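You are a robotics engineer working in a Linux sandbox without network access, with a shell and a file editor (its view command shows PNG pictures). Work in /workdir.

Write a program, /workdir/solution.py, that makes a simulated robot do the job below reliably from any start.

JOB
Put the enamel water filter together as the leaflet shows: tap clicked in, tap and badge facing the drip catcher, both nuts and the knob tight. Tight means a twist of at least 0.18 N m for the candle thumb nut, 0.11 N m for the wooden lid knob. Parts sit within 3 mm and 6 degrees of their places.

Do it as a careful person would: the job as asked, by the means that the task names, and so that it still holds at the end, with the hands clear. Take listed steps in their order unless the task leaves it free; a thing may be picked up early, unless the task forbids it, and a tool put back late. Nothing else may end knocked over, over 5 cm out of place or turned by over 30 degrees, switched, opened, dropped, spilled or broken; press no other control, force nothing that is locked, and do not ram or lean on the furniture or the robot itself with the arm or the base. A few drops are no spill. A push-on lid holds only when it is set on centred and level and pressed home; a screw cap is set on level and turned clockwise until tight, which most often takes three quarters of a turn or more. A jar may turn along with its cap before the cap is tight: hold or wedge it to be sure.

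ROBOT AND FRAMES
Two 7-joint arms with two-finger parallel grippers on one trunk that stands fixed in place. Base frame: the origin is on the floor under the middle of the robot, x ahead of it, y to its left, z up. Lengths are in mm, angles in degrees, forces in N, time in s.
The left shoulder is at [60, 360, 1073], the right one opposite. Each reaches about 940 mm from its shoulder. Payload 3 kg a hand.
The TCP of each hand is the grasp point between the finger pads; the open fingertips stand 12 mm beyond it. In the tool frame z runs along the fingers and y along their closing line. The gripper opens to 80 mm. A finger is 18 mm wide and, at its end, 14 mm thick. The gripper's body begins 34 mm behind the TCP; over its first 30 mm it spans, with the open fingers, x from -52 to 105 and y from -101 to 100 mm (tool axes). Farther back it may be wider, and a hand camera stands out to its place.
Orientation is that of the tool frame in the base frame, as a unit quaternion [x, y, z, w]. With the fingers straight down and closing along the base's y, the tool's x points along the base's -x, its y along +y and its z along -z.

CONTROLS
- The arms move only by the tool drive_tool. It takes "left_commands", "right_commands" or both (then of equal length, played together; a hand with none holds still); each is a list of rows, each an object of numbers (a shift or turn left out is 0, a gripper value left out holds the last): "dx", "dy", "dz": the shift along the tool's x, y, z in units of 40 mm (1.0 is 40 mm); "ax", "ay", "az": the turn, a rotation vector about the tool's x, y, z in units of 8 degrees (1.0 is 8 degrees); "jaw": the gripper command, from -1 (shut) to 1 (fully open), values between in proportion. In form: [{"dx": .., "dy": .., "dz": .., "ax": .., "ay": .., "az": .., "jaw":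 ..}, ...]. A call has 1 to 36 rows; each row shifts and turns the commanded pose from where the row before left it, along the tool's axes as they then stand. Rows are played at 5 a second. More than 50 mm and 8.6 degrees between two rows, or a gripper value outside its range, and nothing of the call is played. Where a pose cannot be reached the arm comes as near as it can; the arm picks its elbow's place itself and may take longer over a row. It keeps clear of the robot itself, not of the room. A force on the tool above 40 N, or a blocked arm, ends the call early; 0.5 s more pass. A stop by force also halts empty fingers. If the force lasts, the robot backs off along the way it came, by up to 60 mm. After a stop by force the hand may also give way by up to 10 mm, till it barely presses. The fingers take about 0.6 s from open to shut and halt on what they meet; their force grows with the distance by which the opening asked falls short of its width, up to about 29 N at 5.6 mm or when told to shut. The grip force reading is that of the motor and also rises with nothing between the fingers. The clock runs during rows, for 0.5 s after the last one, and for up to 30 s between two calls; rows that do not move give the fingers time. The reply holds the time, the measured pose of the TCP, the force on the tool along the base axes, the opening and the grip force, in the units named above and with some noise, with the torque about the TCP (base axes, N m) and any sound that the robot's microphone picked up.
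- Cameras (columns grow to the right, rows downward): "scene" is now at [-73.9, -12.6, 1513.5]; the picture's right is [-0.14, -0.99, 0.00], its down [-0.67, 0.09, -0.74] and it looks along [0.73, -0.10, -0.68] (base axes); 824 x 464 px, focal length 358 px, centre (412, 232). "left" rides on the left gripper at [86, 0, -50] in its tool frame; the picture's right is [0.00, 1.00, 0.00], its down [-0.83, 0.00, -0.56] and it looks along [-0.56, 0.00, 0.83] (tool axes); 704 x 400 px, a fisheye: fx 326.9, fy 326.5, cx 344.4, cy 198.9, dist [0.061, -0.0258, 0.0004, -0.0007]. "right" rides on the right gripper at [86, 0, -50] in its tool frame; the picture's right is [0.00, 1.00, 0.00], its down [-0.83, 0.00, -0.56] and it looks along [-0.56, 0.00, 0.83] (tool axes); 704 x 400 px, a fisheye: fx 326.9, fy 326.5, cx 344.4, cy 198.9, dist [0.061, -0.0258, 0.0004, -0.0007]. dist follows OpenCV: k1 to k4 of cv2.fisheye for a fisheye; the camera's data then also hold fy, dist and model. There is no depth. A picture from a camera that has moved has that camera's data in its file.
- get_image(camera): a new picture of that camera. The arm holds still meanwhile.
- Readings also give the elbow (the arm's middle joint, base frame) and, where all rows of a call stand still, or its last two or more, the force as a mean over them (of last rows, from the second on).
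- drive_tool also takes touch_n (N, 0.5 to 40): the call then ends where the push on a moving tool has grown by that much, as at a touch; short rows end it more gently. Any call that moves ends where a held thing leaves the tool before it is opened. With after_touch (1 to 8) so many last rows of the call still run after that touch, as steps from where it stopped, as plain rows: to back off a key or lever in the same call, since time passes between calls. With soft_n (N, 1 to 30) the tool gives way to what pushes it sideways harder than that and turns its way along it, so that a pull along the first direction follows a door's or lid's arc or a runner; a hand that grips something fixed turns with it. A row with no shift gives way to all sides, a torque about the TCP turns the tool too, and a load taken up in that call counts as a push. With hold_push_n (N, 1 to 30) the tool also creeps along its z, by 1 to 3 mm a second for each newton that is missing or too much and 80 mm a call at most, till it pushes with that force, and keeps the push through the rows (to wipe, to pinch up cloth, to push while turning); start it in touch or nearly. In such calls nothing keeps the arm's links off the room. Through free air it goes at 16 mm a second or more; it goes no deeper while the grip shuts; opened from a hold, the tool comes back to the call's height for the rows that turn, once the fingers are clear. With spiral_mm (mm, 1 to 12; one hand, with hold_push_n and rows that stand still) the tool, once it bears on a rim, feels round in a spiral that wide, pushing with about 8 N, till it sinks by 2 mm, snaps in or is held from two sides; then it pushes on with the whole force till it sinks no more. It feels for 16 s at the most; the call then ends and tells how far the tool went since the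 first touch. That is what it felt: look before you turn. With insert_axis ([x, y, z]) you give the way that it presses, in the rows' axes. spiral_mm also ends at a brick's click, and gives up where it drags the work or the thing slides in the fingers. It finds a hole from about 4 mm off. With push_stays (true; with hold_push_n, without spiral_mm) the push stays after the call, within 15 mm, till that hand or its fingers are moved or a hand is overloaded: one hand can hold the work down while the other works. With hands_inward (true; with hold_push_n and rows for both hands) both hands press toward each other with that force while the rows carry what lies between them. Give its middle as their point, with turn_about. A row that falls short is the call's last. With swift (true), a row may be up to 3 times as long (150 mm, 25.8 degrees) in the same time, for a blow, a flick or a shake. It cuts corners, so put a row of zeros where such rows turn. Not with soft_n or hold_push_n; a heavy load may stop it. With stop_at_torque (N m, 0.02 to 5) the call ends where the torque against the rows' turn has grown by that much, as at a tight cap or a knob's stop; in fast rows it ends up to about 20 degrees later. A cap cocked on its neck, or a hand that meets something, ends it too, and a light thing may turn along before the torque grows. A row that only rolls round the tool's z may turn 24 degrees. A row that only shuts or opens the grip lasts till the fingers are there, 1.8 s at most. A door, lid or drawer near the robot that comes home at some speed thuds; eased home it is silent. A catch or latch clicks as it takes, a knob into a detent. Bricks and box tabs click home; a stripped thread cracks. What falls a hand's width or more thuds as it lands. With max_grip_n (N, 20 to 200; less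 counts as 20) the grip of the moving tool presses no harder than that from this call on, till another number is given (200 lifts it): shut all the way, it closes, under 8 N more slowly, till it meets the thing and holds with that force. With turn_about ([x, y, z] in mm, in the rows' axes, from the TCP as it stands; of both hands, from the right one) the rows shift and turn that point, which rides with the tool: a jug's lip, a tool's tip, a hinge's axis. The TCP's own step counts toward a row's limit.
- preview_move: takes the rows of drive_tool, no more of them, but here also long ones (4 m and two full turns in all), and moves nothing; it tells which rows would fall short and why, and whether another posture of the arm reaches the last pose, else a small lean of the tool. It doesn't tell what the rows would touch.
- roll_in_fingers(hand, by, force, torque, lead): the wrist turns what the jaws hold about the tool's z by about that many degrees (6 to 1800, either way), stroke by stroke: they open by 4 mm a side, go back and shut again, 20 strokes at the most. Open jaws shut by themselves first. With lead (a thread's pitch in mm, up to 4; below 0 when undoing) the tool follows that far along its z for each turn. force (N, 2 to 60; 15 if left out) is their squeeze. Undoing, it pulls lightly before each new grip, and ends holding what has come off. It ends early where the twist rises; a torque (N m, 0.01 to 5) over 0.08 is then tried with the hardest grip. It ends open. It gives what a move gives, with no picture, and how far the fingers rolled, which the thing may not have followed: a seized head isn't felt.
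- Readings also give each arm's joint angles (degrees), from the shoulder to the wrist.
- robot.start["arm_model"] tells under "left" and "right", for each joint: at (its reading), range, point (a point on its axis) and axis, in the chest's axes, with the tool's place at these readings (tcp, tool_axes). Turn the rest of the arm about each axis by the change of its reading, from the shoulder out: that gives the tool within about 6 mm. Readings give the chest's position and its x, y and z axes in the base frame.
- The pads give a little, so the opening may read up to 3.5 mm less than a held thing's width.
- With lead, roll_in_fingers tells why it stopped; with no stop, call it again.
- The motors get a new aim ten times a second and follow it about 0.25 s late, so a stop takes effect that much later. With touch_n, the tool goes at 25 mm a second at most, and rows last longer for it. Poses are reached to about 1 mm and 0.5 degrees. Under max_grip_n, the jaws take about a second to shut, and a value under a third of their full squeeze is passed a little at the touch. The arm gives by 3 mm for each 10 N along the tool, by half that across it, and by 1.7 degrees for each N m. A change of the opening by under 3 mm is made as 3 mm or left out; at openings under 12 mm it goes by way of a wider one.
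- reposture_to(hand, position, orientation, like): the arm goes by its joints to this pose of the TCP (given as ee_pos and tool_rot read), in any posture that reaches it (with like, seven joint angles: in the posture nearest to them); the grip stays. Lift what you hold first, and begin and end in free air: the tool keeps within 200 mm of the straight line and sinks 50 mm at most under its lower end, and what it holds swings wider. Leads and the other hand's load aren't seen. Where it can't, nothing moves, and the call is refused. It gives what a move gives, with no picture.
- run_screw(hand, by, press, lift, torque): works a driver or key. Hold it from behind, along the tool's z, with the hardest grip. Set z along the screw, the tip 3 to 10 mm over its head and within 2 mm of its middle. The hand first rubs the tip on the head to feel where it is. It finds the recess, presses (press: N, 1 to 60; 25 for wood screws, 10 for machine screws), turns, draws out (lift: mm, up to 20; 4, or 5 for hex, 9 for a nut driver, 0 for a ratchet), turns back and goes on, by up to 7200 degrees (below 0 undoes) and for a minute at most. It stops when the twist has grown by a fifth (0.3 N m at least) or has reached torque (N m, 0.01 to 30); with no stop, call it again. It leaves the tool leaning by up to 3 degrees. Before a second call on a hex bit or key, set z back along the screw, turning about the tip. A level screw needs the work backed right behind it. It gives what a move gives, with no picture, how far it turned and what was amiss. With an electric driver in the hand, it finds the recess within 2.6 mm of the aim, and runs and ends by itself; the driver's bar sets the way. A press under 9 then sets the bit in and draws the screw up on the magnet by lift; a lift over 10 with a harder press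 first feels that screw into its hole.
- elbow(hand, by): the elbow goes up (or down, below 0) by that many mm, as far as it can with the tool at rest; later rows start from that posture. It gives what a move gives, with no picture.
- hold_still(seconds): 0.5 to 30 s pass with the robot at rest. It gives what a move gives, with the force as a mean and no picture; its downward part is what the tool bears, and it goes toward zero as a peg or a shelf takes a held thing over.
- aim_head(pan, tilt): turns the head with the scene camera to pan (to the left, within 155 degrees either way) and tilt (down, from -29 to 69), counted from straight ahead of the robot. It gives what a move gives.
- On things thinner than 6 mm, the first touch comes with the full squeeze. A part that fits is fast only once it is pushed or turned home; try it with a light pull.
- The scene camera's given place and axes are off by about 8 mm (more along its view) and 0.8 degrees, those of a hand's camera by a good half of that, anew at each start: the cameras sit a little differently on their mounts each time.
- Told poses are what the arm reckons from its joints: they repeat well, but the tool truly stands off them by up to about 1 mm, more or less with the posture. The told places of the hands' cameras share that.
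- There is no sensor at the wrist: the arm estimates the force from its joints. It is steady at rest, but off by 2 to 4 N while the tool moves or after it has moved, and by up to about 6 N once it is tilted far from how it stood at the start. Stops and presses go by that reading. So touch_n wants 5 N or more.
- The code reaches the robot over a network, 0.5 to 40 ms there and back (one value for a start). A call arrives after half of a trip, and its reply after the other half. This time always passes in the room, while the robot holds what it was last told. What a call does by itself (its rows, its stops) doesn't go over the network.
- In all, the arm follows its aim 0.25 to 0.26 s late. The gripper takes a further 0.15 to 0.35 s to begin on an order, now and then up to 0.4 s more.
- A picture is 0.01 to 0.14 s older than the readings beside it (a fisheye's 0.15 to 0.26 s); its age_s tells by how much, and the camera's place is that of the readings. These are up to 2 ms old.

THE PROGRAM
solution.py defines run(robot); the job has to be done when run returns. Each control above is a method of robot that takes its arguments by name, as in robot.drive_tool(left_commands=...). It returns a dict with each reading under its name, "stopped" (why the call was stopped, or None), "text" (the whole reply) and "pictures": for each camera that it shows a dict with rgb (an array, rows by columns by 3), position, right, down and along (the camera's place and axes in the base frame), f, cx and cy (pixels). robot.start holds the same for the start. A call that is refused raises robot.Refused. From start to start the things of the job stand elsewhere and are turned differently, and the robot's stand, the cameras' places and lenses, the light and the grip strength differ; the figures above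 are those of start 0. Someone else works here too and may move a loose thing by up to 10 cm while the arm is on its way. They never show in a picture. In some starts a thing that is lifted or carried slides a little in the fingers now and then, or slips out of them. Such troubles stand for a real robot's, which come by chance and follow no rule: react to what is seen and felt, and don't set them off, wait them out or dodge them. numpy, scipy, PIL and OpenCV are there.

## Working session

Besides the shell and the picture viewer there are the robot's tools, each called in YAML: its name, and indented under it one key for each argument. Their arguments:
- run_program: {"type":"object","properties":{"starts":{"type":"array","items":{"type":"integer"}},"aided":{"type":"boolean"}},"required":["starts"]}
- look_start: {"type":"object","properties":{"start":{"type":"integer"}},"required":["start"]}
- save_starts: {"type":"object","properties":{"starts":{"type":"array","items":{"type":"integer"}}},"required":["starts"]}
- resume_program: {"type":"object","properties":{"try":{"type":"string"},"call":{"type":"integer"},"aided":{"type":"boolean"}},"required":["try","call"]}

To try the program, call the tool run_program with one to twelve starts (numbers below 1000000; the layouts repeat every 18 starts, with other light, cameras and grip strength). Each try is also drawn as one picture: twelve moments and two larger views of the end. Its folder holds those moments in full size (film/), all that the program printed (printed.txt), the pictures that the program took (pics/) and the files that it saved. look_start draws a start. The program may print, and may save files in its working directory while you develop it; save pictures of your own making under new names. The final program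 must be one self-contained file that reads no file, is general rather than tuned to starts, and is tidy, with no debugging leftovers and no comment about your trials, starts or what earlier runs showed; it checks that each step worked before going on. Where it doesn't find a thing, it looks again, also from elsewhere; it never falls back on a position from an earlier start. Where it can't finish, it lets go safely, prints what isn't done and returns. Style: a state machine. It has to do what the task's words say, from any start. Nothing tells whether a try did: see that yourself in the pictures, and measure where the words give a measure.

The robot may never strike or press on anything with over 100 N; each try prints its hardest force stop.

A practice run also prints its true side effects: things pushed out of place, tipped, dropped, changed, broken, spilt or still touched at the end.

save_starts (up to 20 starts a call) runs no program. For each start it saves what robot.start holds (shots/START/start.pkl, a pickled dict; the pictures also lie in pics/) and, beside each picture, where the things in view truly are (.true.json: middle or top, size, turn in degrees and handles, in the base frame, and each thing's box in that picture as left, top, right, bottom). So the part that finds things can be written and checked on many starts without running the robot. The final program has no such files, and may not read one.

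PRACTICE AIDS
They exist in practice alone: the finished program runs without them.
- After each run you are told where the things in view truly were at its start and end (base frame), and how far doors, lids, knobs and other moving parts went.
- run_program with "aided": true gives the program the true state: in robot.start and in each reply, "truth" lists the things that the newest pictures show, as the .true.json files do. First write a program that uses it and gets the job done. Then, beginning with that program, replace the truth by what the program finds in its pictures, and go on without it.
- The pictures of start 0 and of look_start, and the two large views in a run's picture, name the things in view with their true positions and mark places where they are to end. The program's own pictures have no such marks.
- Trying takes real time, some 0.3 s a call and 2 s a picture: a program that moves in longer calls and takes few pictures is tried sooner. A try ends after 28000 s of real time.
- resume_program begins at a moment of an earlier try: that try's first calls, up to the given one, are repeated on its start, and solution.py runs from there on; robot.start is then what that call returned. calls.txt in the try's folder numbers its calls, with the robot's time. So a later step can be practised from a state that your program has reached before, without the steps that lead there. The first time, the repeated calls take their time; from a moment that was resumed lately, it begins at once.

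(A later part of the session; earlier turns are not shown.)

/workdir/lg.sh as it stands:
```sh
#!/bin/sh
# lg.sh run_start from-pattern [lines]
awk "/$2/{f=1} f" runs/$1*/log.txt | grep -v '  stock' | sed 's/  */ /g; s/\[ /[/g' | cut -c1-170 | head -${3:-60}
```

run_program:
  starts: [11,49,50,52,53,43]
  aided: true

```text
start 11: the program ran to its end; ended at 1786 s after 1079 calls; force stops 0; side effects: none; picture: runs/047_start11/film.png
truly, at the start (base frame, mm): oak filter stand middle [816.0, -42.0, 767.0], turned -96.0 degrees; drip catcher middle [648.0, 145.0, 741.0], turned -170.0 degrees; enamel tank middle [844.0, 239.0, 790.0], turned -81.0 degrees; enamel top chamber middle [849.0, -312.0, 790.0], turned -128.0 degrees; candle seal middle [590.0, 3.0, 735.0], turned 174.0 degrees; filter candle middle [669.0, -394.0, 766.0], turned 65.0 degrees; candle seal middle [625.0, -135.0, 735.0], turned 73.0 degrees; filter candle middle [729.0, -510.0, 766.0], turned 52.0 degrees; enamel lid middle [810.0, 511.0, 755.0], turned -9.0 degrees; push-in tap middle [603.0, 341.0, 772.0], turned -112.0 degrees; candle thumb nut middle [694.0, -284.0, 737.0], turned 0.0 degrees; candle thumb nut middle [592.0, -208.0, 737.0], turned -1.0 degrees; wooden lid knob middle [606.0, -293.0, 741.0], turned -63.0 degrees; tap rest middle [595.0, 344.0, 742.0], turned -112.0 degrees
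truly, at the end (base frame, mm): oak filter stand middle [665.0, -50.0, 767.0], turned -90.0 degrees; drip catcher middle [561.0, -49.0, 755.0], turned -90.0 degrees; enamel tank middle [708.0, -49.0, 856.0], turned -89.0 degrees; enamel top chamber middle [707.0, -50.0, 966.0], turned -90.0 degrees; enamel lid middle [708.0, -50.0, 1044.0], turned -42.0 degrees; push-in tap middle [590.0, -51.0, 837.0], turned -89.0 degrees; wooden lid knob middle [708.0, -50.0, 1070.0], turned -81.0 degrees; tap rest middle [595.0, 345.0, 742.0], turned -112.0 degrees; bean packet middle [728.0, 740.0, 750.0], turned -6.0 degrees
truly, parts that move: yellow mailer right inner wall turns from 90 (shut) to 0 (open) degrees: 0 at the start, 0 to 0 on the way, 0 at the end
71 place_stand: the candle seal has met something on its way down
73 recover: the candle seal is no longer in the fingers
161 place_tank: the tank is no longer in the fingers
1079 The water filter is put together.

start 49: the program ran to its end; ended at 275 s after 162 calls; force stops 0; side effects: wf tank is still touched; picture: runs/047_start49/film.png
truly, at the start (base frame, mm): oak filter stand middle [763.0, -54.0, 767.0], turned -90.0 degrees; drip catcher middle [597.0, 178.0, 741.0], turned 100.0 degrees; enamel tank middle [798.0, 165.0, 790.0], turned -90.0 degrees; enamel top chamber middle [809.0, -301.0, 790.0], turned -89.0 degrees; candle seal middle [624.0, 90.0, 735.0], turned -140.0 degrees; filter candle middle [612.0, -533.0, 766.0], turned 85.0 degrees; candle seal middle [567.0, -208.0, 735.0], turned 114.0 degrees; filter candle middle [738.0, -440.0, 766.0], turned 164.0 degrees; enamel lid middle [820.0, 420.0, 755.0], turned 66.0 degrees; push-in tap middle [609.0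, 280.0, 772.0], turned -73.0 degrees; candle thumb nut middle [575.0, -86.0, 737.0], turned 136.0 degrees; wooden lid knob middle [670.0, -386.0, 741.0], turned -99.0 degrees; tap rest middle [601.0, 277.0, 742.0], turned -73.0 degrees
truly, at the end (base frame, mm): oak filter stand middle [664.0, -76.0, 767.0], turned -91.0 degrees; drip catcher middle [561.0, -74.0, 755.0], turned 89.0 degrees; enamel tank middle [585.0, -452.0, 984.0], turned 147.0 degrees; enamel top chamber middle [808.0, -302.0, 790.0], turned -88.0 degrees; candle seal middle [624.0, 90.0, 735.0], turned -140.0 degrees; filter candle middle [612.0, -533.0, 766.0], turned 85.0 degrees; candle seal middle [567.0, -208.0, 735.0], turned 114.0 degrees; filter candle middle [738.0, -440.0, 766.0], turned 164.0 degrees; enamel lid middle [820.0, 420.0, 755.0], turned 66.0 degrees; push-in tap middle [609.0, 280.0, 772.0], turned -73.0 degrees; candle thumb nut middle [597.0, -311.0, 737.0], turned 91.0 degrees; wooden lid knob middle [670.0, -386.0, 741.0], turned -99.0 degrees; tap rest middle [601.0, 277.0, 742.0], turned -73.0 degrees; bean packet middle [728.0, 690.0, 750.0], turned -6.0 degrees
truly, parts that move: yellow mailer right inner wall turns from 90 (shut) to 0 (open) degrees: 0 at the start, 0 to 0 on the way, 0 at the end; yellow mailer right wall top turns from 90 (shut) to 0 (open) degrees: 0 at the start, 0 to 0 on the way, 0 at the end
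160 place_tank: the tank has shifted in the fingers
161 recover: there is no free spot for the tank
161 recover: there is no free spot for the tank
161 recover: there is no free spot for the tank
161 recover: there is no free spot for the tank
161 recover: there is no free spot for the tank
162 Not done: tank, top chamber, lid, filter candle, filter candle, lid knob, thumb nut, thumb nut, candle seal, c

start 50: the program ran to its end; ended at 1703 s after 1044 calls; force stops 0; side effects: none; picture: runs/047_start50/film.png
truly, at the start (base frame, mm): oak filter stand middle [784.0, -18.0, 767.0], turned -85.0 degrees; drip catcher middle [626.0, 234.0, 741.0], turned 122.0 degrees; enamel tank middle [833.0, 204.0, 790.0], turned -88.0 degrees; enamel top chamber middle [794.0, -270.0, 790.0], turned -93.0 degrees; candle seal middle [648.0, -409.0, 735.0], turned 20.0 degrees; filter candle middle [651.0, -171.0, 766.0], turned -169.0 degrees; candle seal middle [550.0, -372.0, 735.0], turned -60.0 degrees; filter candle middle [790.0, -429.0, 766.0], turned 26.0 degrees; enamel lid middle [828.0, 454.0, 755.0], turned -140.0 degrees; push-in tap middle [640.0, 366.0, 772.0], turned -103.0 degrees; candle thumb nut middle [651.0, -336.0, 737.0], turned -140.0 degrees; candle thumb nut middle [670.0, -533.0, 737.0], turned -129.0 degrees; wooden lid knob middle [622.0, -246.0, 741.0], turned -127.0 degrees; tap rest middle [632.0, 368.0, 742.0], turned -103.0 degrees
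truly, at the end (base frame, mm): oak filter stand middle [665.0, -28.0, 767.0], turned -89.0 degrees; drip catcher middle [561.0, -30.0, 755.0], turned 91.0 degrees; enamel tank middle [708.0, -26.0, 856.0], turned -89.0 degrees; enamel top chamber middle [708.0, -27.0, 966.0], turned -89.0 degrees; enamel lid middle [709.0, -28.0, 1044.0], turned 161.0 degrees; push-in tap middle [590.0, -27.0, 837.0], turned -89.0 degrees; wooden lid knob middle [709.0, -28.0, 1070.0], turned -39.0 degrees; tap rest middle [632.0, 368.0, 742.0], turned -103.0 degrees; bean packet middle [728.0, 740.0, 750.0], turned -6.0 degrees
1044 The water filter is put together.

start 52: the program ran to its end; ended at 1785 s after 1062 calls; force stops 0; side effects: none; picture: runs/047_start52/film.png
truly, at the start (base frame, mm): oak filter stand middle [825.0, -84.0, 767.0], turned -76.0 degrees; drip catcher middle [589.0, 19.0, 741.0], turned -20.0 degrees; enamel tank middle [806.0, 170.0, 790.0], turned -3.0 degrees; enamel top chamber middle [818.0, -327.0, 790.0], turned -95.0 degrees; candle seal middle [602.0, -203.0, 735.0], turned -101.0 degrees; filter candle middle [704.0, -554.0, 766.0], turned -76.0 degrees; candle seal middle [685.0, -328.0, 735.0], turned -78.0 degrees; filter candle middle [667.0, -388.0, 766.0], turned -93.0 degrees; enamel lid middle [746.0, 415.0, 755.0], turned 87.0 degrees; push-in tap middle [606.0, 199.0, 772.0], turned -126.0 degrees; candle thumb nut middle [769.0, -453.0, 737.0], turned 86.0 degrees; candle thumb nut middle [624.0, -104.0, 737.0], turned -171.0 degrees; wooden lid knob middle [614.0, -265.0, 741.0], turned -21.0 degrees; tap rest middle [600.0, 203.0, 742.0], turned -126.0 degrees
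truly, at the end (base frame, mm): oak filter stand middle [665.0, -51.0, 767.0], turned -96.0 degrees; drip catcher middle [561.0, -40.0, 755.0], turned 84.0 degrees; enamel tank middle [709.0, -55.0, 856.0], turned -96.0 degrees; enamel top chamber middle [708.0, -57.0, 966.0], turned -98.0 degrees; enamel lid middle [709.0, -58.0, 1044.0], turned 49.0 degrees; push-in tap middle [591.0, -44.0, 837.0], turned -96.0 degrees; wooden lid knob middle [709.0, -58.0, 1070.0], turned 1.0 degrees; bean packet middle [728.0, 640.0, 750.0], turned -6.0 degrees
truly, parts that move: yellow mailer right inner wall turns from 90 (shut) to 0 (open) degrees: 0 at the start, 0 to 0 on the way, 0 at the end
1062 The water filter is put together.

start 53: the program ran to its end; ended at 1738 s after 1056 calls; force stops 0; side effects: none; picture: runs/047_start53/film.png
truly, at the start (base frame, mm): oak filter stand middle [839.0, 36.0, 767.0], turned -85.0 degrees; drip catcher middle [640.0, 255.0, 741.0], turned 32.0 degrees; enamel tank middle [820.0, 288.0, 790.0], turned 9.0 degrees; enamel top chamber middle [815.0, -234.0, 790.0], turned 153.0 degrees; candle seal middle [652.0, 38.0, 735.0], turned -100.0 degrees; filter candle middle [653.0, -340.0, 766.0], turned -138.0 degrees; candle seal middle [568.0, -435.0, 735.0], turned -178.0 degrees; filter candle middle [621.0, -238.0, 766.0], turned -54.0 degrees; enamel lid middle [717.0, 530.0, 755.0], turned -95.0 degrees; push-in tap middle [634.0, 371.0, 772.0], turned -91.0 degrees; candle thumb nut middle [580.0, -167.0, 737.0], turned -166.0 degrees; candle thumb nut middle [597.0, -78.0, 737.0], turned 124.0 degrees; wooden lid knob middle [559.0, -16.0, 741.0], turned -18.0 degrees; tap rest middle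 [626.0, 371.0, 742.0], turned -91.0 degrees
truly, at the end (base frame, mm): oak filter stand middle [667.0, -25.0, 767.0], turned -88.0 degrees; drip catcher middle [563.0, -27.0, 755.0], turned 92.0 degrees; enamel tank middle [711.0, -23.0, 856.0], turned -88.0 degrees; enamel top chamber middle [710.0, -22.0, 966.0], turned -87.0 degrees; enamel lid middle [710.0, -21.0, 1044.0], turned -169.0 degrees; push-in tap middle [593.0, -27.0, 837.0], turned -88.0 degrees; wooden lid knob middle [710.0, -21.0, 1070.0], turned -28.0 degrees; tap rest middle [626.0, 371.0, 742.0], turned -91.0 degrees
1056 The water filter is put together.

start 43: the program ran to its end; ended at 1917 s after 1176 calls; force stops 0; side effects: none; picture: runs/047_start43/film.png
truly, at the start (base frame, mm): oak filter stand middle [820.0, 33.0, 767.0], turned -94.0 degrees; drip catcher middle [687.0, 280.0, 741.0], turned -136.0 degrees; enamel tank middle [839.0, 280.0, 790.0], turned -91.0 degrees; enamel top chamber middle [816.0, -210.0, 790.0], turned -87.0 degrees; candle seal middle [571.0, -114.0, 735.0], turned 109.0 degrees; filter candle middle [654.0, -122.0, 766.0], turned -153.0 degrees; candle seal middle [854.0, -342.0, 735.0], turned -156.0 degrees; filter candle middle [648.0, -346.0, 766.0], turned 51.0 degrees; enamel lid middle [824.0, 542.0, 755.0], turned -45.0 degrees; push-in tap middle [695.0, 371.0, 772.0], turned -81.0 degrees; candle thumb nut middle [628.0, 8.0, 737.0], turned -14.0 degrees; candle thumb nut middle [648.0, -280.0, 737.0], turned -67.0 degrees; wooden lid knob middle [665.0, -412.0, 741.0], turned 74.0 degrees; tap rest middle [687.0, 370.0, 742.0], turned -81.0 degrees
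truly, at the end (base frame, mm): oak filter stand middle [666.0, 19.0, 767.0], turned -90.0 degrees; drip catcher middle [562.0, 20.0, 755.0], turned -90.0 degrees; enamel tank middle [709.0, 17.0, 856.0], turned -91.0 degrees; enamel top chamber middle [708.0, 19.0, 966.0], turned -90.0 degrees; enamel lid middle [708.0, 19.0, 1044.0], turned -152.0 degrees; push-in tap middle [590.0, 19.0, 837.0], turned -91.0 degrees; wooden lid knob middle [708.0, 19.0, 1070.0], turned 128.0 degrees; tap rest middle [687.0, 370.0, 742.0], turned -81.0 degrees
1176 The water filter is put together.
```

```bash
cd /workdir; ls; wc -l src/*.py; ./lg.sh 047_start49 '== place_tank' 80
```

```text
dev
lay.py
lg.sh
mk.sh
pics
res.sh
runs
shots
solution.py
src
start0
   98 src/a_geom.py
  313 src/b_view.py
  269 src/c_parts.py
  218 src/d_find.py
  156 src/e_arm.py
  163 src/f_plan.py
  269 src/g_work.py
  419 src/h_job.py
 1905 total
 100 182 == place_tank
 100 182 plan tank 0.7 left [766. 88. 830.] yaw -23 lean 0 -> [704. 18. 896.] yaw -178 lean 0
 104 187 see tank 79/98 [797.7 165.1 730.4] err [-0.3 0.1 0.4] yaw 157.2
 108 194 see tank 55/71 [797.5 164.9 730.9] err [-0.5 -0.1 0.9] yaw 157.2
 117 209 hold tank True 57/71 [0.5 -0.4 0.2] [2.2 0.5 0.7] err [0.5 0.3 -0.1] yaw 156.4 tilt 2
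 117 209 see stand 40/50 [663.9 -66.4 729.8] err [-0.1 0.6 -0.2] yaw -0.1
 123 214 hold tank True 65/81 [1. -0.5 -0. ] [2.2 0.5 0.9] err [0.4 0.8 0.1] yaw 156.7
 123 214 see stand 48/56 [663.8 -66.3 729.9] err [-0.2 0.7 -0.1] yaw -0.1
 128 224 lowered to 0.9 above [702.4 16.6 896.8] F [-0.2 -1. -4.5] open 3.5
 136 236 see stand 111/128 [664.1 -67. 730.4] err [0.1 -0. 0.4] yaw -0.1
 136 236 see tank 72/78 [706. -67.6 796.6] err [-0. -0.6 0.6] yaw 156.9
 136 236 confirm tank True
 136 236 yaw tank True -44.6 err [-0. -0.6 0. ] yaw 110.4
 136 236 plan tank 0.5 right [665. -140. 896.] yaw -30 lean 0 -> [731. -146. 896.] yaw 17 lean 0
 141 246 see tank 92/100 [705.8 -67.5 796.6] err [-0.2 -0.5 0.6] yaw 110.4
 145 253 see tank 38/77 [701.3 -65. 800.2] err [-4.7 2. 4.2] yaw 110.4
 154 264 hold tank True 13/83 [-0.5 0. -0. ] [-0. -0.1 -0. ] err [-1.2 -0.2 22.9] yaw 112.6
 154 264 see stand 49/61 [663.9 -67.3 730.2] err [-0.1 -0.3 0.2] yaw -0.2
 160 269 hold tank False 16/83 [-0.5 0. -0. ] [-0. -0.1 -0. ] err [-0.7 0.1 22.2] yaw 111.9
 160 269 !! place_tank: the tank has shifted in the fingers
 160 269 == recover
 161 270 !! recover: there is no free spot for the tank
 161 270 !! recover: there is no free spot for the tank
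 161 270 !! recover: there is no free spot for the tank
 161 270 !! recover: there is no free spot for the tank
 161 270 !! recover: there is no free spot for the tank
 162 274 !! Not done: tank, top chamber, lid, filter candle, filter candle, lid knob, thumb nut, thumb nut, candle seal, candle seal, tap
 162 274 end; cpu 39 s
```

```bash
cd /workdir; cat src/g_work.py
```

```text
# ---------------------------------------------------------------- handling

SURVEY = (((580, 500, 1090), 0), ((700, 480, 980), -70), ((700, 120, 980), 70), ((600, 200, 1090), 0))


class Worker:
    """Looks, fetches and sets down; raises Setback where something does not work out."""

    def __init__(self, robot):
        self.arms = [Arm(robot, "left"), Arm(robot, "right")]
        self.scene = Scene()
        self.planner = Planner(self.scene, self.arms)
        self.busy = None

    def other(self, arm):
        return self.arms[arm is self.arms[0]]

    def go(self, arm, *targets, **options):
        arrived = arm.move(*targets, **options)
        self.check_load(arm)
        if not arrived:
            raise Setback(f"the {arm.side} hand stopped on its way: {arm.stopped or 'it fell short'}")

    def check_load(self, arm):
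        part = arm.load
        if part:
            part.pose = arm.pose @ arm.hold
            if not arm.grips(part.kind):
                part.pose, arm.load = Pose.level(at_height(part.pose.p, TABLE), part.pose.yaw), None
                raise Setback(f"the {part.kind.name} is no longer in the fingers")

    def travel(self, arm, target):
        """Takes the hand to a pose round whatever is in the way; an idle other hand parks first."""
        other = self.other(arm)
        if target is not arm.home and not other.load and not other.way_out:
            self.park(other)
        way = self.planner.route(arm, target)
        if not way:
            raise Setback(f"there is no free way for the {arm.side} hand")
        arm.way_out = None
        self.go(arm, *way, speed=CARRY if arm.load else FAST)
        arm.aim, self.busy = arm.pose, arm

    def park(self, arm):
        if arm.aim.distance_to(arm.home) > 20:
            self.travel(arm, arm.home)
            arm.unwind()

    def look(self, arm):
        view = arm.look()
        self.check_load(arm)
        self.scene.notice(view, *(each.load for each in self.arms))
        return view

    def survey(self, shift):
        """Pictures of the whole table by both hands, from poses moved by shift."""
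        views = []
        for arm in self.arms:
            arm.jaws(80)
            for (x, y, z), yaw in SURVEY:
                pose = hand(np.array([x, y * arm.sign, z]) + shift, yaw * arm.sign)
                if self.planner.effort(arm, pose, 0, 80, ()) < 3:
                    self.travel(arm, pose)
                    views.append(arm.look())
            if not self.scene.known():
                views[-1].balance()
        return views

    def view_filter(self, top, back=110.0, rise=90.0, arm=None, yaw=0.0, leans=(0, 10, 20)):
        """A picture of the filter from in front of its top part and above it."""
        arm, stand = arm or self.busy, self.scene.stand.pose
        point = at_height(stand(SEAT) - back * heading(stand.yaw + yaw), top.pose.p[2] + top.kind.height + rise)
        poses = [pinch(point, stand.yaw + yaw, lean) for lean in leans]
        self.travel(arm, min(poses, key=lambda pose: round(arm.strain(pose), 0)))
        return self.look(arm)

    def measure_filter(self):
        """Measures how the stand and the pots on it sit and face; tells whether all of that showed."""
        scene = self.scene
        tank, chamber = scene.tank, scene.chamber
        top = max((part for part in scene.parts if part.placed), key=lambda part: part.pose.p[2] + part.kind.height)
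        marks = [(tank, scene.tap, TAP.shape) if scene.tap.placed else (tank, tank, TANK.mark)]
        if chamber.placed:
            marks.append((chamber, chamber, BADGE))
        upper = marks[-1][0]
        self.busy.jaws(80)
        above = self.view_filter(top, 110, 60)
        for yaw in (0, 20, -20):
            front = self.view_filter(upper, 192, 16, yaw=yaw, leans=[20])
            shown = scene.follow(scene.stand, [above, front])
            if not scene.lid.placed:
                scene.follow(upper, [above, front])
            for pot, part, shape in marks:
                shown &= scene.follow_turn(pot, part, shape, [front])
            if shown:
                return True
        return False

    def locate(self, part, arm):
        """Measures a part from where the hand is, else from higher up."""
        for _ in range(3):
            views = [self.look(arm)]
            if self.scene.follow(part, views) or (not part.placed and self.scene.search(part, views, 130)):
                return
            self.travel(arm, arm.aim.shifted(Z * 70))
        raise Setback(f"the {part.kind.name} is not where it was seen last")

    def reach_for(self, part, plan):
        """Brings the open fingers to the plan's grip; tells whether the part has stayed for it."""
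        arm, planned = plan.arm, part.pose
        arm.jaws(part.kind.gape)
        self.travel(arm, (planned @ plan.grip).shifted(Z * HOVER))
        self.locate(part, arm)
        if part.pose.distance_to(planned) > 10 or part.pose.angle_to(planned) > 8:
            return False
        grip = part.pose @ plan.grip
        arm.way_out = grip.shifted(Z * HOVER)
        self.go(arm, arm.way_out, speed=SLOW)
        down = arm.move(grip, speed=CREEP, touch_n=10) or arm.pose.p[2] < grip.p[2] + 3
        if down and part.kind is not TAP and self.scene.follow(part, [self.look(arm)], part.kind.held):
            down = grip.distance_to(part.pose @ plan.grip) < 6
        if down:
            arm.settle(part.pose @ plan.grip)
        else:
            self.back_off(arm)
        return down

    def fetch(self, part, choose):
        """Picks the part up by the Plan that choose() gives, and gives that plan; None without one."""
        for _ in range(5):
            plan = choose()
            if not plan:
                return None
            if self.reach_for(part, plan):
                arm = plan.arm
                arm.jaws(0)
                if not arm.grips(part.kind):
                    arm.jaws(part.kind.gape)
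                    raise Setback(f"the fingers did not close on the {part.kind.name}")
                if part.pose.p[2] < TABLE + 3:
                    part.source = part.pose
                part.set(part.pose, False)
                hold = arm.pose.inverse() @ part.pose
                arm.hold = arm.first_hold = hold.shifted(-Y * hold(plan.grip.p)[1])
                arm.load = part
                self.go(arm, arm.aim.shifted(Z * 35), speed=SLOW)
                return plan
        raise Setback(f"the fingers did not get round the {part.kind.name}")

    def check_hold(self, arm, view):
        """Measures how the load sits in the fingers, slid or not; tells whether it showed there."""
        part = arm.load
        frame = hand(arm.pose.p, hand_angles(arm.pose)[0])
        found = max((fit(part.kind.held, (arm.pose @ arm.first_hold).shifted(-Z * slide), [view], part.kind.play,
                         (14, 7, 3, 2), self.scene.screens(part), frame) for slide in (0, 4, 8)),
                    key=lambda each: each.merit)
        if found.support > 0.5 and found.hits >= 12:
            arm.hold, part.pose = arm.pose.inverse() @ found.pose, found.pose
        return found.support > 0.35 or found.expected < 30

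    def align(self, arm, base, place, height):
        """Brings the load to height over its place on base, by what one picture shows of both.

        Gives the tool's pose with the load in that place.
        """
        for _ in range(4):
            view = self.look(arm)
            if not self.check_hold(arm, view):
                raise Setback(f"the {arm.load.kind.name} has shifted in the fingers")
            spread = (3, 3, 1.5, 0, 0, 2 if base.kind in (STAND, CHAMBER) else 0)
            found = self.scene.sight(base, [view], base.kind.seat, spread)
            if found.expected >= 40 and found.support < 0.3:
                raise Setback(f"the {base.kind.name} is not where it was seen last")
            target = (found.pose if found.good else base.pose) @ place @ arm.hold.inverse()
            if found.good:
                base.pose = Pose(at_height(found.pose.p, base.pose.p[2]), found.pose.R)
            above = target.shifted(Z * height)
            if flat(above.p - arm.pose.p) < 0.6 and abs(above.p[2] - arm.pose.p[2]) < 3:
                break
            arm.settle(above)
        return target

    def lower(self, arm, target, beyond):
        """Feels its way down; gives how far above the target the hand has stopped."""
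        arm.move(target.shifted(-Z * beyond), speed=FEEL, touch_n=9)
        self.check_load(arm)
        return arm.pose.p[2] - target.p[2]

    def let_go(self, arm, pose, placed):
        arm.load.set(pose, placed)
        width, arm.load = arm.load.kind.width, None
        arm.jaws(max(width + 12, 26))

    def back_off(self, arm):
        self.go(arm, arm.way_out, speed=SLOW)
        arm.way_out = None

    def put_on_table(self, arm, goal, anyhow=False):
        """Sets the load down at a goal; with anyhow, also where it meets something on the way down."""
        part, target = arm.load, goal @ arm.hold.inverse()
        self.travel(arm, target.shifted(Z * 35))
        doubt = 5 if part.kind is TAP or self.check_hold(arm, self.look(arm)) else 22
        target = goal @ arm.hold.inverse()
        arm.way_out = target.shifted(Z * HOVER)
        free = arm.move(target.shifted(Z * (doubt + 7)), speed=CREEP, touch_n=10)
        if not (free and self.lower(arm, target, 5) < doubt or anyhow):
            raise Setback(f"the {part.kind.name} has met something on its way down")
        self.let_go(arm, goal, False)
        self.back_off(arm)
        self.locate(part, arm)

    def relay(self, part, target, useful=lambda pose: True):
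        """Moves a part to a useful spot off the stand's way to target; tells whether there was a way."""
        def choose():
            goals = [(cost, pose) for cost, pose in self.planner.spots(part, target, self.arms) if useful(pose)]
            return self.planner.transfer(part, goals, TABLE + 35)

        plan = self.fetch(part, choose)
        if plan:
            self.put_on_table(plan.arm, plan.goal)
        return bool(plan)

    def bring(self, part, places, hover, grips=None):
        """Carries a part to hover mm over its base's origin, above one of the places (cost, pose).

        A part that no hand can take there at once is first put where one can, or has a
        neighbour moved away. Gives the arm and the place.
        """
        base, scene, kind = part.base, self.scene, part.kind

        def choose(start=None):
            goals = [(cost, base.pose @ place) for cost, place in places]
            return self.planner.transfer(part, goals, base.pose.p[2] + hover, grips, start=start)

        @functools.cache
        def leads_on(x, y, yaw):
            return bool(choose(Pose.level([x, y, TABLE], yaw)))

        def useful(pose):
            return leads_on(*pose.p[:2], 0 if kind.round else round(pose.yaw) % 180)

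        for _ in range(4):
            plan = self.fetch(part, choose)
            if plan:
                above = Pose(at_height(plan.goal.p, base.pose.p[2] + hover), plan.goal.R)
                self.travel(plan.arm, above @ plan.arm.hold.inverse())
                plan.arm.way_out = plan.arm.aim
                return plan.arm, base.pose.inverse() @ plan.goal
            if kind is TAP or not self.relay(part, scene.stand.pose, useful):
                gaps = {each: each.gap(kind, part.pose) for each in scene.known(part, scene.stand, scene.tap, scene.rest)
                        if not each.placed}
                if not any(self.relay(each, scene.stand.pose, lambda pose: part.gap(each.kind, pose) > 100)
                           for each in sorted(gaps, key=gaps.get) if gaps[each] < 100):
                    break
        raise Setback(f"no hand can take the {kind.name} to its place")

    def discard(self, arm):
        """Puts whatever the hand holds back where it came from, else on a free spot."""
        part, grip = arm.load, arm.hold.inverse()
        goals = [] if part.kind is TAP else self.planner.spots(part, self.scene.stand.pose, [arm])
        if all(other.gap(part.kind, part.source) > 3 for other in self.scene.known(part, self.scene.rest)):
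            goals += [(0, pose) for pose in (spins(part.source) if part.kind.round else [part.source])]
        costs = [cost + self.planner.effort(arm, goal @ grip, HOVER, part.kind.gape, (part, self.scene.rest))
                 for cost, goal in goals]
        if min(costs, default=np.inf) == np.inf:
            raise Setback(f"there is no free spot for the {part.kind.name}")
        self.put_on_table(arm, goals[np.argmin(costs)][1], True)
```

```bash
cd /workdir; cat src/h_job.py
```

```text
# ---------------------------------------------------------------- the job

# A thread ends at top in its base's frame and takes its part travel mm above the part's place.
# The fingers hold the part at grip over its foot; twist (N m) counts as tight.
Thread = collections.namedtuple("Thread", "top travel grip twist")
THREADS = {NUT: Thread(84.0, 7.4, 18.5, 0.18), KNOB: Thread(51.0, 3.7, 19.0, 0.11)}
PITCH, LONG_STROKE, SHORT_STROKE, LAST_STROKE = 1.25, 280.0, 13.0, 9.0
TIPPED = Pose([-25, 0, 0], turn(Y, -8)) @ Pose([25, 0, 0])


class Job(Worker):
    """The state machine: each state does a piece of its step, checks it and gives the next state."""

    def __init__(self, robot):
        super().__init__(robot)
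        self.troubles = (Setback, robot.Refused)
        self.target, self.tight, self.turned = None, set(), collections.Counter()

    def run(self):
        state, visits, setbacks = self.take_stock, collections.Counter(), collections.Counter()
        while state:
            name = state.__name__
            visits[name] += 1
            try:
                state = state()
            except self.troubles as trouble:
                print(f"{name}: {trouble}")
                setbacks[name] += 1
                state = self.recover
            if setbacks[name] > 4 or visits[name] > 30:
                state = self.give_up()

    def take_stock(self):
        for shift in ([0, 0, 0], [-40, -70, 30], [30, 60, -20]):
            missing = self.scene.take_stock(self.survey(shift))
            if not missing:
                if self.scene.tank.placed:
                    self.measure_filter()
                return self.place_stand
        raise Setback("cannot find the " + ", ".join(part.kind.name for part in missing))

    def place_stand(self):
        """Draws the stand, by the inside of its frame, to where both hands reach over it."""
        stand, catcher = self.scene.stand, self.scene.catcher
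        there = self.target and stand.pose.distance_to(self.target) < 12
        if catcher.placed or (there and self.planner.can_take(catcher)):
            return self.place_catcher
        target = self.target = self.planner.stand_target()
        if stand.pose.distance_to(target) < 6:
            return self.place_catcher
        blocking = self.planner.in_way(target)
        if blocking:
            if not any(self.relay(part, target) for part in blocking if part.kind not in (TAP, REST)):
                raise Setback("there is no room for the stand")
            return self.place_stand
        plan = self.planner.transfer(stand, [(0, target)], TABLE + HOVER)
        if not plan:
            raise Setback("no hand reaches the stand")
        if self.reach_for(stand, plan):
            arm = plan.arm
            arm.jaws(80)
            if not 60 < arm.opening < 74:
                raise Setback("the fingers are not in the stand's frame")
            drawn = arm.move(target @ plan.grip, speed=SLOW)
            stand.pose = Pose.level(at_height((arm.pose @ plan.grip.inverse()).p, TABLE), target.yaw)
            arm.jaws(STAND.gape)
            arm.way_out = arm.aim.shifted(Z * 90)
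            if not drawn:
                raise Setback("the stand has caught on something")
            self.back_off(arm)
            self.locate(stand, arm)
        return self.place_stand

    def confirm(self, part, view, within=3.0):
        """Checks in a picture that a part sits in its place; if not, it counts as loose again."""
        scene = self.scene
        if part.base is scene.stand:
            scene.follow(scene.stand, [view])
        found = scene.sight(part, [view], spread=(3, 3, 2, 2, 2, 0 if part.kind.round else 3))
        if not found.good:
            part.set(part.pose, False)
            raise Setback(f"the {part.kind.name} does not show in its place")
        off = found.pose.p - part.goal.p
        sits = bool(flat(off) < within and abs(off[2]) < 3.5 and found.pose.tilt < 3.5)
        part.set(Pose.level(found.pose.p - Z * off[2] * sits, found.pose.yaw), sits)
        return sits

    def put(self, arm, part, place, near):
        """Aligns the load from near mm above its place and lowers it there."""
        for nudge in (0 * Z, *heading(np.array([0, 180, 90, 270])) * 1.8):
            target = self.align(arm, part.base, place, near).shifted(nudge)
            arm.settle(target.shifted(Z * near))
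            if self.lower(arm, target, 5 if place.p[2] < part.place.p[2] + 7.5 else 0) < 3.5:
                return
            self.go(arm, target.shifted(Z * near), speed=CREEP)
        raise Setback(f"the {part.kind.name} does not go down into its place")

    def set_on(self, part, places, hover, near):
        """Carries a part over its base, sets it down in one of the places and lets go of it."""
        arm, place = self.bring(part, places, hover)
        self.put(arm, part, place, near - place.p[2])
        self.let_go(arm, part.goal @ Pose.level(0 * Z, place.yaw), True)
        arm.way_out = arm.aim.shifted(Z * max(hover - place.p[2], 45))
        self.back_off(arm)

    def place_catcher(self):
        """Sets the catcher into the frame, near edge first, which keeps the hand off the seat."""
        catcher = self.scene.catcher
        if catcher.placed:
            return self.place_tank
        places = [(0, catcher.place @ TIPPED @ Pose.level(0 * Z, yaw)) for yaw in (0, 180)]
        self.set_on(catcher, places, 50, 34)
        self.confirm(catcher, self.view_filter(self.scene.stand, 130, 70))
        return self.place_catcher

    def facing(self, pot):
        """By how many degrees the pot's mark is turned away from the catcher."""
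        return wrap(pot.pose.yaw - self.scene.stand.pose.yaw)

    def place_pot(self, pot, wanted, within):
        """Sets a pot on its base or turns it there; tells whether it already sat as wanted."""
        if pot.placed and abs(self.facing(pot) - wanted) < 2.5:
            return True
        base = pot.base
        aim = self.scene.stand.pose.yaw + wanted - base.pose.yaw
        places = [(0 if miss == 0 else 8 + abs(miss) / 30, pot.place @ Pose.level(0 * Z, aim + miss))
                  for miss in (0, 30, -30, 60, -60, 90, -90, 135, -135, 180)]
        hover = base.kind.height + 14
        self.set_on(pot, places, hover, hover - 3)
        views = [self.view_filter(pot, yaw=yaw * self.busy.sign) for yaw in (-25, 15)]
        if self.confirm(pot, views[-1], within) and not self.scene.find_yaw(pot, views):
            print(f"the mark of the {pot.kind.name} is not on the near side")
        return False

    def place_tank(self):
        if self.scene.tap.placed or self.place_pot(self.scene.tank, 1.0, 2.5):
            return self.fit_tap
        return self.place_tank

    def hold_tank(self, helper, arm, pose):
        """Takes the tank by its far rim, clear of the other arm at that pose."""
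        tank, theirs = self.scene.tank, arm.body(pose, arm.opening)

        def apart(grip):
            ours = helper.body(tank.pose @ grip, TANK.gape)
            gaps = np.linalg.norm(ours[:, None, :3] - theirs[:, :3], axis=-1) - ours[:, 3:] - theirs[:, 3]
            return gaps.min() > 25

        grips = [grip for grip in TANK.grips if 10 < helper.sign * azimuth(grip.p) < 50 and apart(grip)]
        plan = self.planner.transfer(tank, [(0, tank.pose)], tank.pose.p[2], grips, [helper])
        if not plan or not self.reach_for(tank, plan):
            raise Setback("the second hand cannot hold the tank")
        helper.jaws(0)
        if not helper.grips(TANK):
            raise Setback("the fingers did not close on the tank")

    def aim_tap(self, arm):
        """Looks at the socket past the held tap; gives the tool's pose with the tap in it."""
        scene = self.scene
        tank, screens = scene.tank.pose, scene.screens(scene.tank)
        for shift in ([-5, 50, 45], [-5, -50, 45], [-20, 30, 20]):
            self.go(arm, arm.way_out, arm.way_out.shifted(np.multiply(shift, [1, arm.sign, 1])), speed=SLOW)
            view = self.look(arm)
            socket = max((fit(TANK.mark, tank.shifted(Y * y), [view], (0.5, 2, 2, 0, 0, 0), (10, 5, 3, 2), screens)
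                          for y in (0, -5, 5)), key=lambda found: found.merit)
            if socket.hits >= 15 and socket.support > 0.45:
                return socket.pose @ scene.tap.place @ arm.hold.inverse()
        raise Setback("the tap's socket is not where it was seen last")

    def push_home(self, arm, target, along):
        """Pushes in small steps till the tap snaps in, then eases off; tells whether it has.

        A touch far short of the target is one on the socket's face, and is not pushed on.
        """
        arm.settle(target.shifted(-along * 22))
        arm.rest()
        free, arm.sounds = arm.force @ along, ""
        arm.move(target.shifted(along * 4), speed=FEEL, touch_n=8)
        for _ in range(20):
            force = free - arm.force @ along
            if "snap" in arm.sounds or force > (26 if (target.p - arm.pose.p) @ along < 9 else 10):
                break
            arm.move(arm.aim.shifted(along * 1.2), speed=FEEL)
        for _ in range(20):
            if free - arm.force @ along < 5:
                break
            arm.move(arm.aim.shifted(-along * 1.0), speed=FEEL)
        return "snap" in arm.sounds

    def fit_tap(self):
        scene = self.scene
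        tap, tank = scene.tap, scene.tank
        if tap.placed:
            return self.place_chamber
        arm, _ = self.bring(tap, [(0, tap.place.shifted(-X * 36))], 0)
        helper, along = self.other(arm), tank.pose.R[:, 0]
        self.hold_tank(helper, arm, tap.goal @ arm.hold.inverse())
        for nudge in ([0, 0, 0], [0, 0, 3], [0, 0, -3], [0, 0, 6], [0, 3, 0], [0, -3, 0], [0, 0, 9]):
            target = self.aim_tap(arm).shifted(nudge)
            self.go(arm, target.shifted(-along * 36), speed=SLOW)
            if self.push_home(arm, target, along):
                break
        else:
            raise Setback("the tap does not click in")
        self.let_go(arm, tap.goal, True)
        arm.way_out = arm.aim @ Pose(-Z * 70)
        self.back_off(arm)
        helper.jaws(TANK.gape)
        self.back_off(helper)
        if "pop" in arm.sounds:
            raise Setback("the tap has come out again")
        view = self.view_filter(tank, arm=arm)
        self.confirm(tank, view, 4)
        if scene.sight(tap, [view], spread=(2, 2, 1, 0, 0, 2)).support < 0.4:
            tap.set(Pose.level(at_height(tap.pose.p, TABLE)), False)
            raise Setback("the tap does not show in its socket")
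        return self.place_tank

    def place_chamber(self):
        if self.scene.seals[0].placed or self.place_pot(self.scene.chamber, 1.5, 3.5):
            return self.place_seals
        return self.place_chamber

    def thread_on(self, part, heights):
        """Lets a part down a rod of the chamber to one of these heights; gives a view of the result."""
        places = [((z - heights[0]) / 4, pose) for z in heights for pose in spins(Pose(at_height(part.place.p, z)))]
        self.set_on(part, places, POT_HEIGHT + 12, ROD_TOP + 7)
        return self.view_filter(part.base, 20, 60)

    def place_seals(self):
        for seal in self.scene.seals:
            if not seal.placed:
                view = self.thread_on(seal, (83, 91, 97))
                face = seal.pose(10 * heading(np.arange(0, 360, 10.0)) + Z * SEAL.height)
                if view.sample(view.masks[RED], view.project(face)).mean() < 0.45:
                    seal.set(seal.pose, False)
                    raise Setback("the candle seal is not round its rod")
        return self.place_candles

    def place_candles(self):
        for candle in self.scene.candles:
            if not candle.placed and not self.confirm(candle, self.thread_on(candle, (24, 32)), 4):
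                raise Setback("the filter candle is not down on its seal")
        return self.fit_nuts

    def engage(self, arm, part, place):
        """Brings a nut or knob down to where its thread takes."""
        near = THREADS[part.kind].top + 7 - place.p[2]
        for _ in range(3):
            target = self.align(arm, part.base, place, near)
            arm.settle(target.shifted(Z * near))
            self.lower(arm, target, 3)
            for search in ({}, {"spiral_mm": 4}):
                arm.press([{}] * 5, 8, **search)
                if self.check_hold(arm, self.look(arm)) and part.pose.p[2] < part.base.pose(place.p)[2] + 3:
                    return
            self.go(arm, target.shifted(Z * near), speed=CREEP)
        raise Setback(f"the {part.kind.name} does not find its thread")

    def stroke(self, arm, part, degrees, push):
        """Turns a part clockwise, pushing down so that what lies below does not turn along.

        Gives the twist that it held against at the end, which is what goes when the fingers open.
        """
        kind, thread = part.kind, THREADS[part.kind]
        rise = max(thread.travel - PITCH * self.turned[part] / 360, 0)
        point = at_height(part.pose.p, part.goal.p[2] + rise + thread.grip)
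        roll = arm.roll(arm.pose)
        if roll - degrees < -LONG_STROKE / 2:
            roll = max(degrees - LONG_STROKE / 2, 100)
        grip = hand(point, arm.mid_yaw(point) + roll)
        self.go(arm, grip)
        arm.settle(grip)
        arm.jaws(0)
        if not arm.grips(kind):
            raise Setback(f"the fingers did not close on the {kind.name}")
        count = int(max(degrees / 20, 4))
        rows = [{}] * 4 + [{"az": degrees / count / 8}] * count + [{}] * 4
        arm.press(rows, push, **({"stop_at_torque": 0.4} if degrees > SHORT_STROKE else {}))
        self.turned[part] += roll - arm.roll(arm.pose)
        held = arm.torque[2]
        arm.jaws(kind.width + 10)
        twist = held - arm.torque[2]
        arm.move(arm.pose)
        return twist

    def screw_down(self, arm, part):
        """Runs a part down its thread in long strokes, then tightens it in short ones.

        The twist comes and goes as the fingers slip over the ribs, so every high reading counts.
        Once the part bears, the push eases, which leaves the fingers more friction for the twist.
        """
        thread = THREADS[part.kind]
        run = (thread.travel - 0.3) / PITCH * 360
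        for _ in range(12):
            free = run - self.turned[part]
            if free < 2 * SHORT_STROKE or self.stroke(arm, part, min(free, LONG_STROKE), 6) > thread.twist + 0.04:
                break
        twist = bearing = proof = 0
        for _ in range(70):
            degrees = LAST_STROKE if twist > 0.12 else SHORT_STROKE
            twist = self.stroke(arm, part, degrees, float(np.clip(17 - bearing, 6, 13)))
            bearing += twist > 0.12 or bearing > 1
            proof += int(twist > thread.twist + 0.04) + int(twist > thread.twist + 0.11)
            if proof >= 2:
                return
        raise Setback(f"the {part.kind.name} does not get tight")

    def screw_on(self, part, hover):
        """Carries a nut or knob over its thread, at hover mm above its base's origin, and screws it tight."""
        kind, arm = part.kind, self.busy
        if part.placed:
            arm = min(self.arms, key=lambda each: each.strain(hand(part.pose.p, each.mid_yaw(part.pose.p))))
            arm.jaws(kind.width + 10)
            self.travel(arm, hand(part.pose.p + Z * 55, arm.mid_yaw(part.pose.p)))
            self.locate(part.base, arm)
            arm.way_out = arm.aim
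        else:
            places = [(0, pose) for pose in spins(part.place.shifted(Z * THREADS[kind].travel))]
            arm, place = self.bring(part, places, hover, [grip for grip in kind.grips if grip.R[2, 2] < -0.999])
            self.engage(arm, part, place)
            self.let_go(arm, Pose(at_height(part.pose.p, part.goal.p[2])), True)
            arm.move(arm.pose)
        self.screw_down(arm, part)
        arm.way_out = arm.aim.shifted(Z * 45)
        self.back_off(arm)
        self.tight.add(part)

    def fit_nuts(self):
        for nut in self.scene.nuts:
            if nut not in self.tight:
                self.measure_filter()
                self.screw_on(nut, CANDLE.height + 34)
        return self.square_up

    def turn_back(self, pot, handle):
        """Turns a pot in its seat, by its own rim or by the tap, till it is centred and faces the catcher."""
        off, axis = at_height(self.scene.tank.goal.p - pot.pose.p, 0), Pose(pot.pose.p)
        step = np.r_[off, -self.facing(pot) * Z]
        plan = self.planner.transfer(handle, [(0, handle.pose.nudged(step, axis))], handle.pose.p[2] + HOVER)
        if not plan:
            raise Setback(f"no hand can turn the {pot.kind.name}")
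        if self.reach_for(handle, plan):
            arm = plan.arm
            arm.jaws(0)
            if arm.grips(handle.kind):
                way = [arm.aim.nudged(share * step, axis) for share in (0, 0.25, 0.5, 0.75, 1)]
                self.go(arm, *[pose.shifted(Z * 1.5 * (handle is pot)) for pose in way], way[-1], speed=CREEP)
                arm.settle(way[-1])
                pot.pose = pot.pose.nudged(step, axis)
            arm.jaws(handle.kind.gape)
            arm.way_out = arm.aim.shifted(Z * HOVER)
            self.back_off(arm)

    def square_up(self):
        """Checks by the tap and the badge that no pot has turned along, and turns back one that has."""
        scene = self.scene
        tank, chamber = scene.tank, scene.chamber
        for tries_left in (4, 3, 2, 1, 0):
            if not self.measure_filter():
                raise Setback("the tap and the badge do not show")
            askew = abs(self.facing(chamber)) > 2.5 or (flat(chamber.pose.p - tank.goal.p) > 2.2 and tries_left > 2)
            if tries_left and abs(self.facing(tank)) > 3.2:
                self.turn_back(tank, scene.tap)
            elif tries_left and askew and not scene.lid.placed:
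                self.turn_back(chamber, chamber)
            else:
                return self.finish if scene.knob in self.tight else self.place_lid

    def place_lid(self):
        lid = self.scene.lid
        if lid.placed:
            return self.fit_knob
        self.set_on(lid, [(0, pose) for pose in spins(lid.place)], POT_HEIGHT + 14, POT_HEIGHT + 11)
        self.confirm(lid, self.view_filter(lid, 60, 35), 3.5)
        return self.place_lid

    def fit_knob(self):
        self.screw_on(self.scene.knob, LID.height + 10)
        return self.square_up

    def finish(self):
        for arm in self.arms:
            self.park(arm)
        askew = [pot.kind.name for pot in (self.scene.tank, self.scene.chamber) if abs(self.facing(pot)) > 6]
        print(f"Not done: the {askew[0]} is askew." if askew else "The water filter is put together.")

    def clear_hands(self):
        """Gets both hands out of the work and puts down what they hold."""
        for arm in sorted(self.arms, key=lambda arm: not arm.load):
            if arm.way_out:
                if not arm.load:
                    arm.jaws(STAND.gape if arm.opening > 60 else arm.opening + 20)
                arm.aim = arm.pose
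                self.back_off(arm)
        for arm in self.arms:
            if arm.load:
                self.discard(arm)

    def recover(self):
        self.clear_hands()
        return self.take_stock

    def give_up(self):
        with contextlib.suppress(*self.troubles):
            self.clear_hands()
        for arm in self.arms:
            with contextlib.suppress(*self.troubles):
                self.park(arm)
        screwed = (NUT, KNOB)
        left = [part.kind.name for part in self.scene.parts
                if part.base and not (part in self.tight if part.kind in screwed else part.placed)]
        print("Not done: " + ", ".join(left))


def run(robot):
    Job(robot).run()
```

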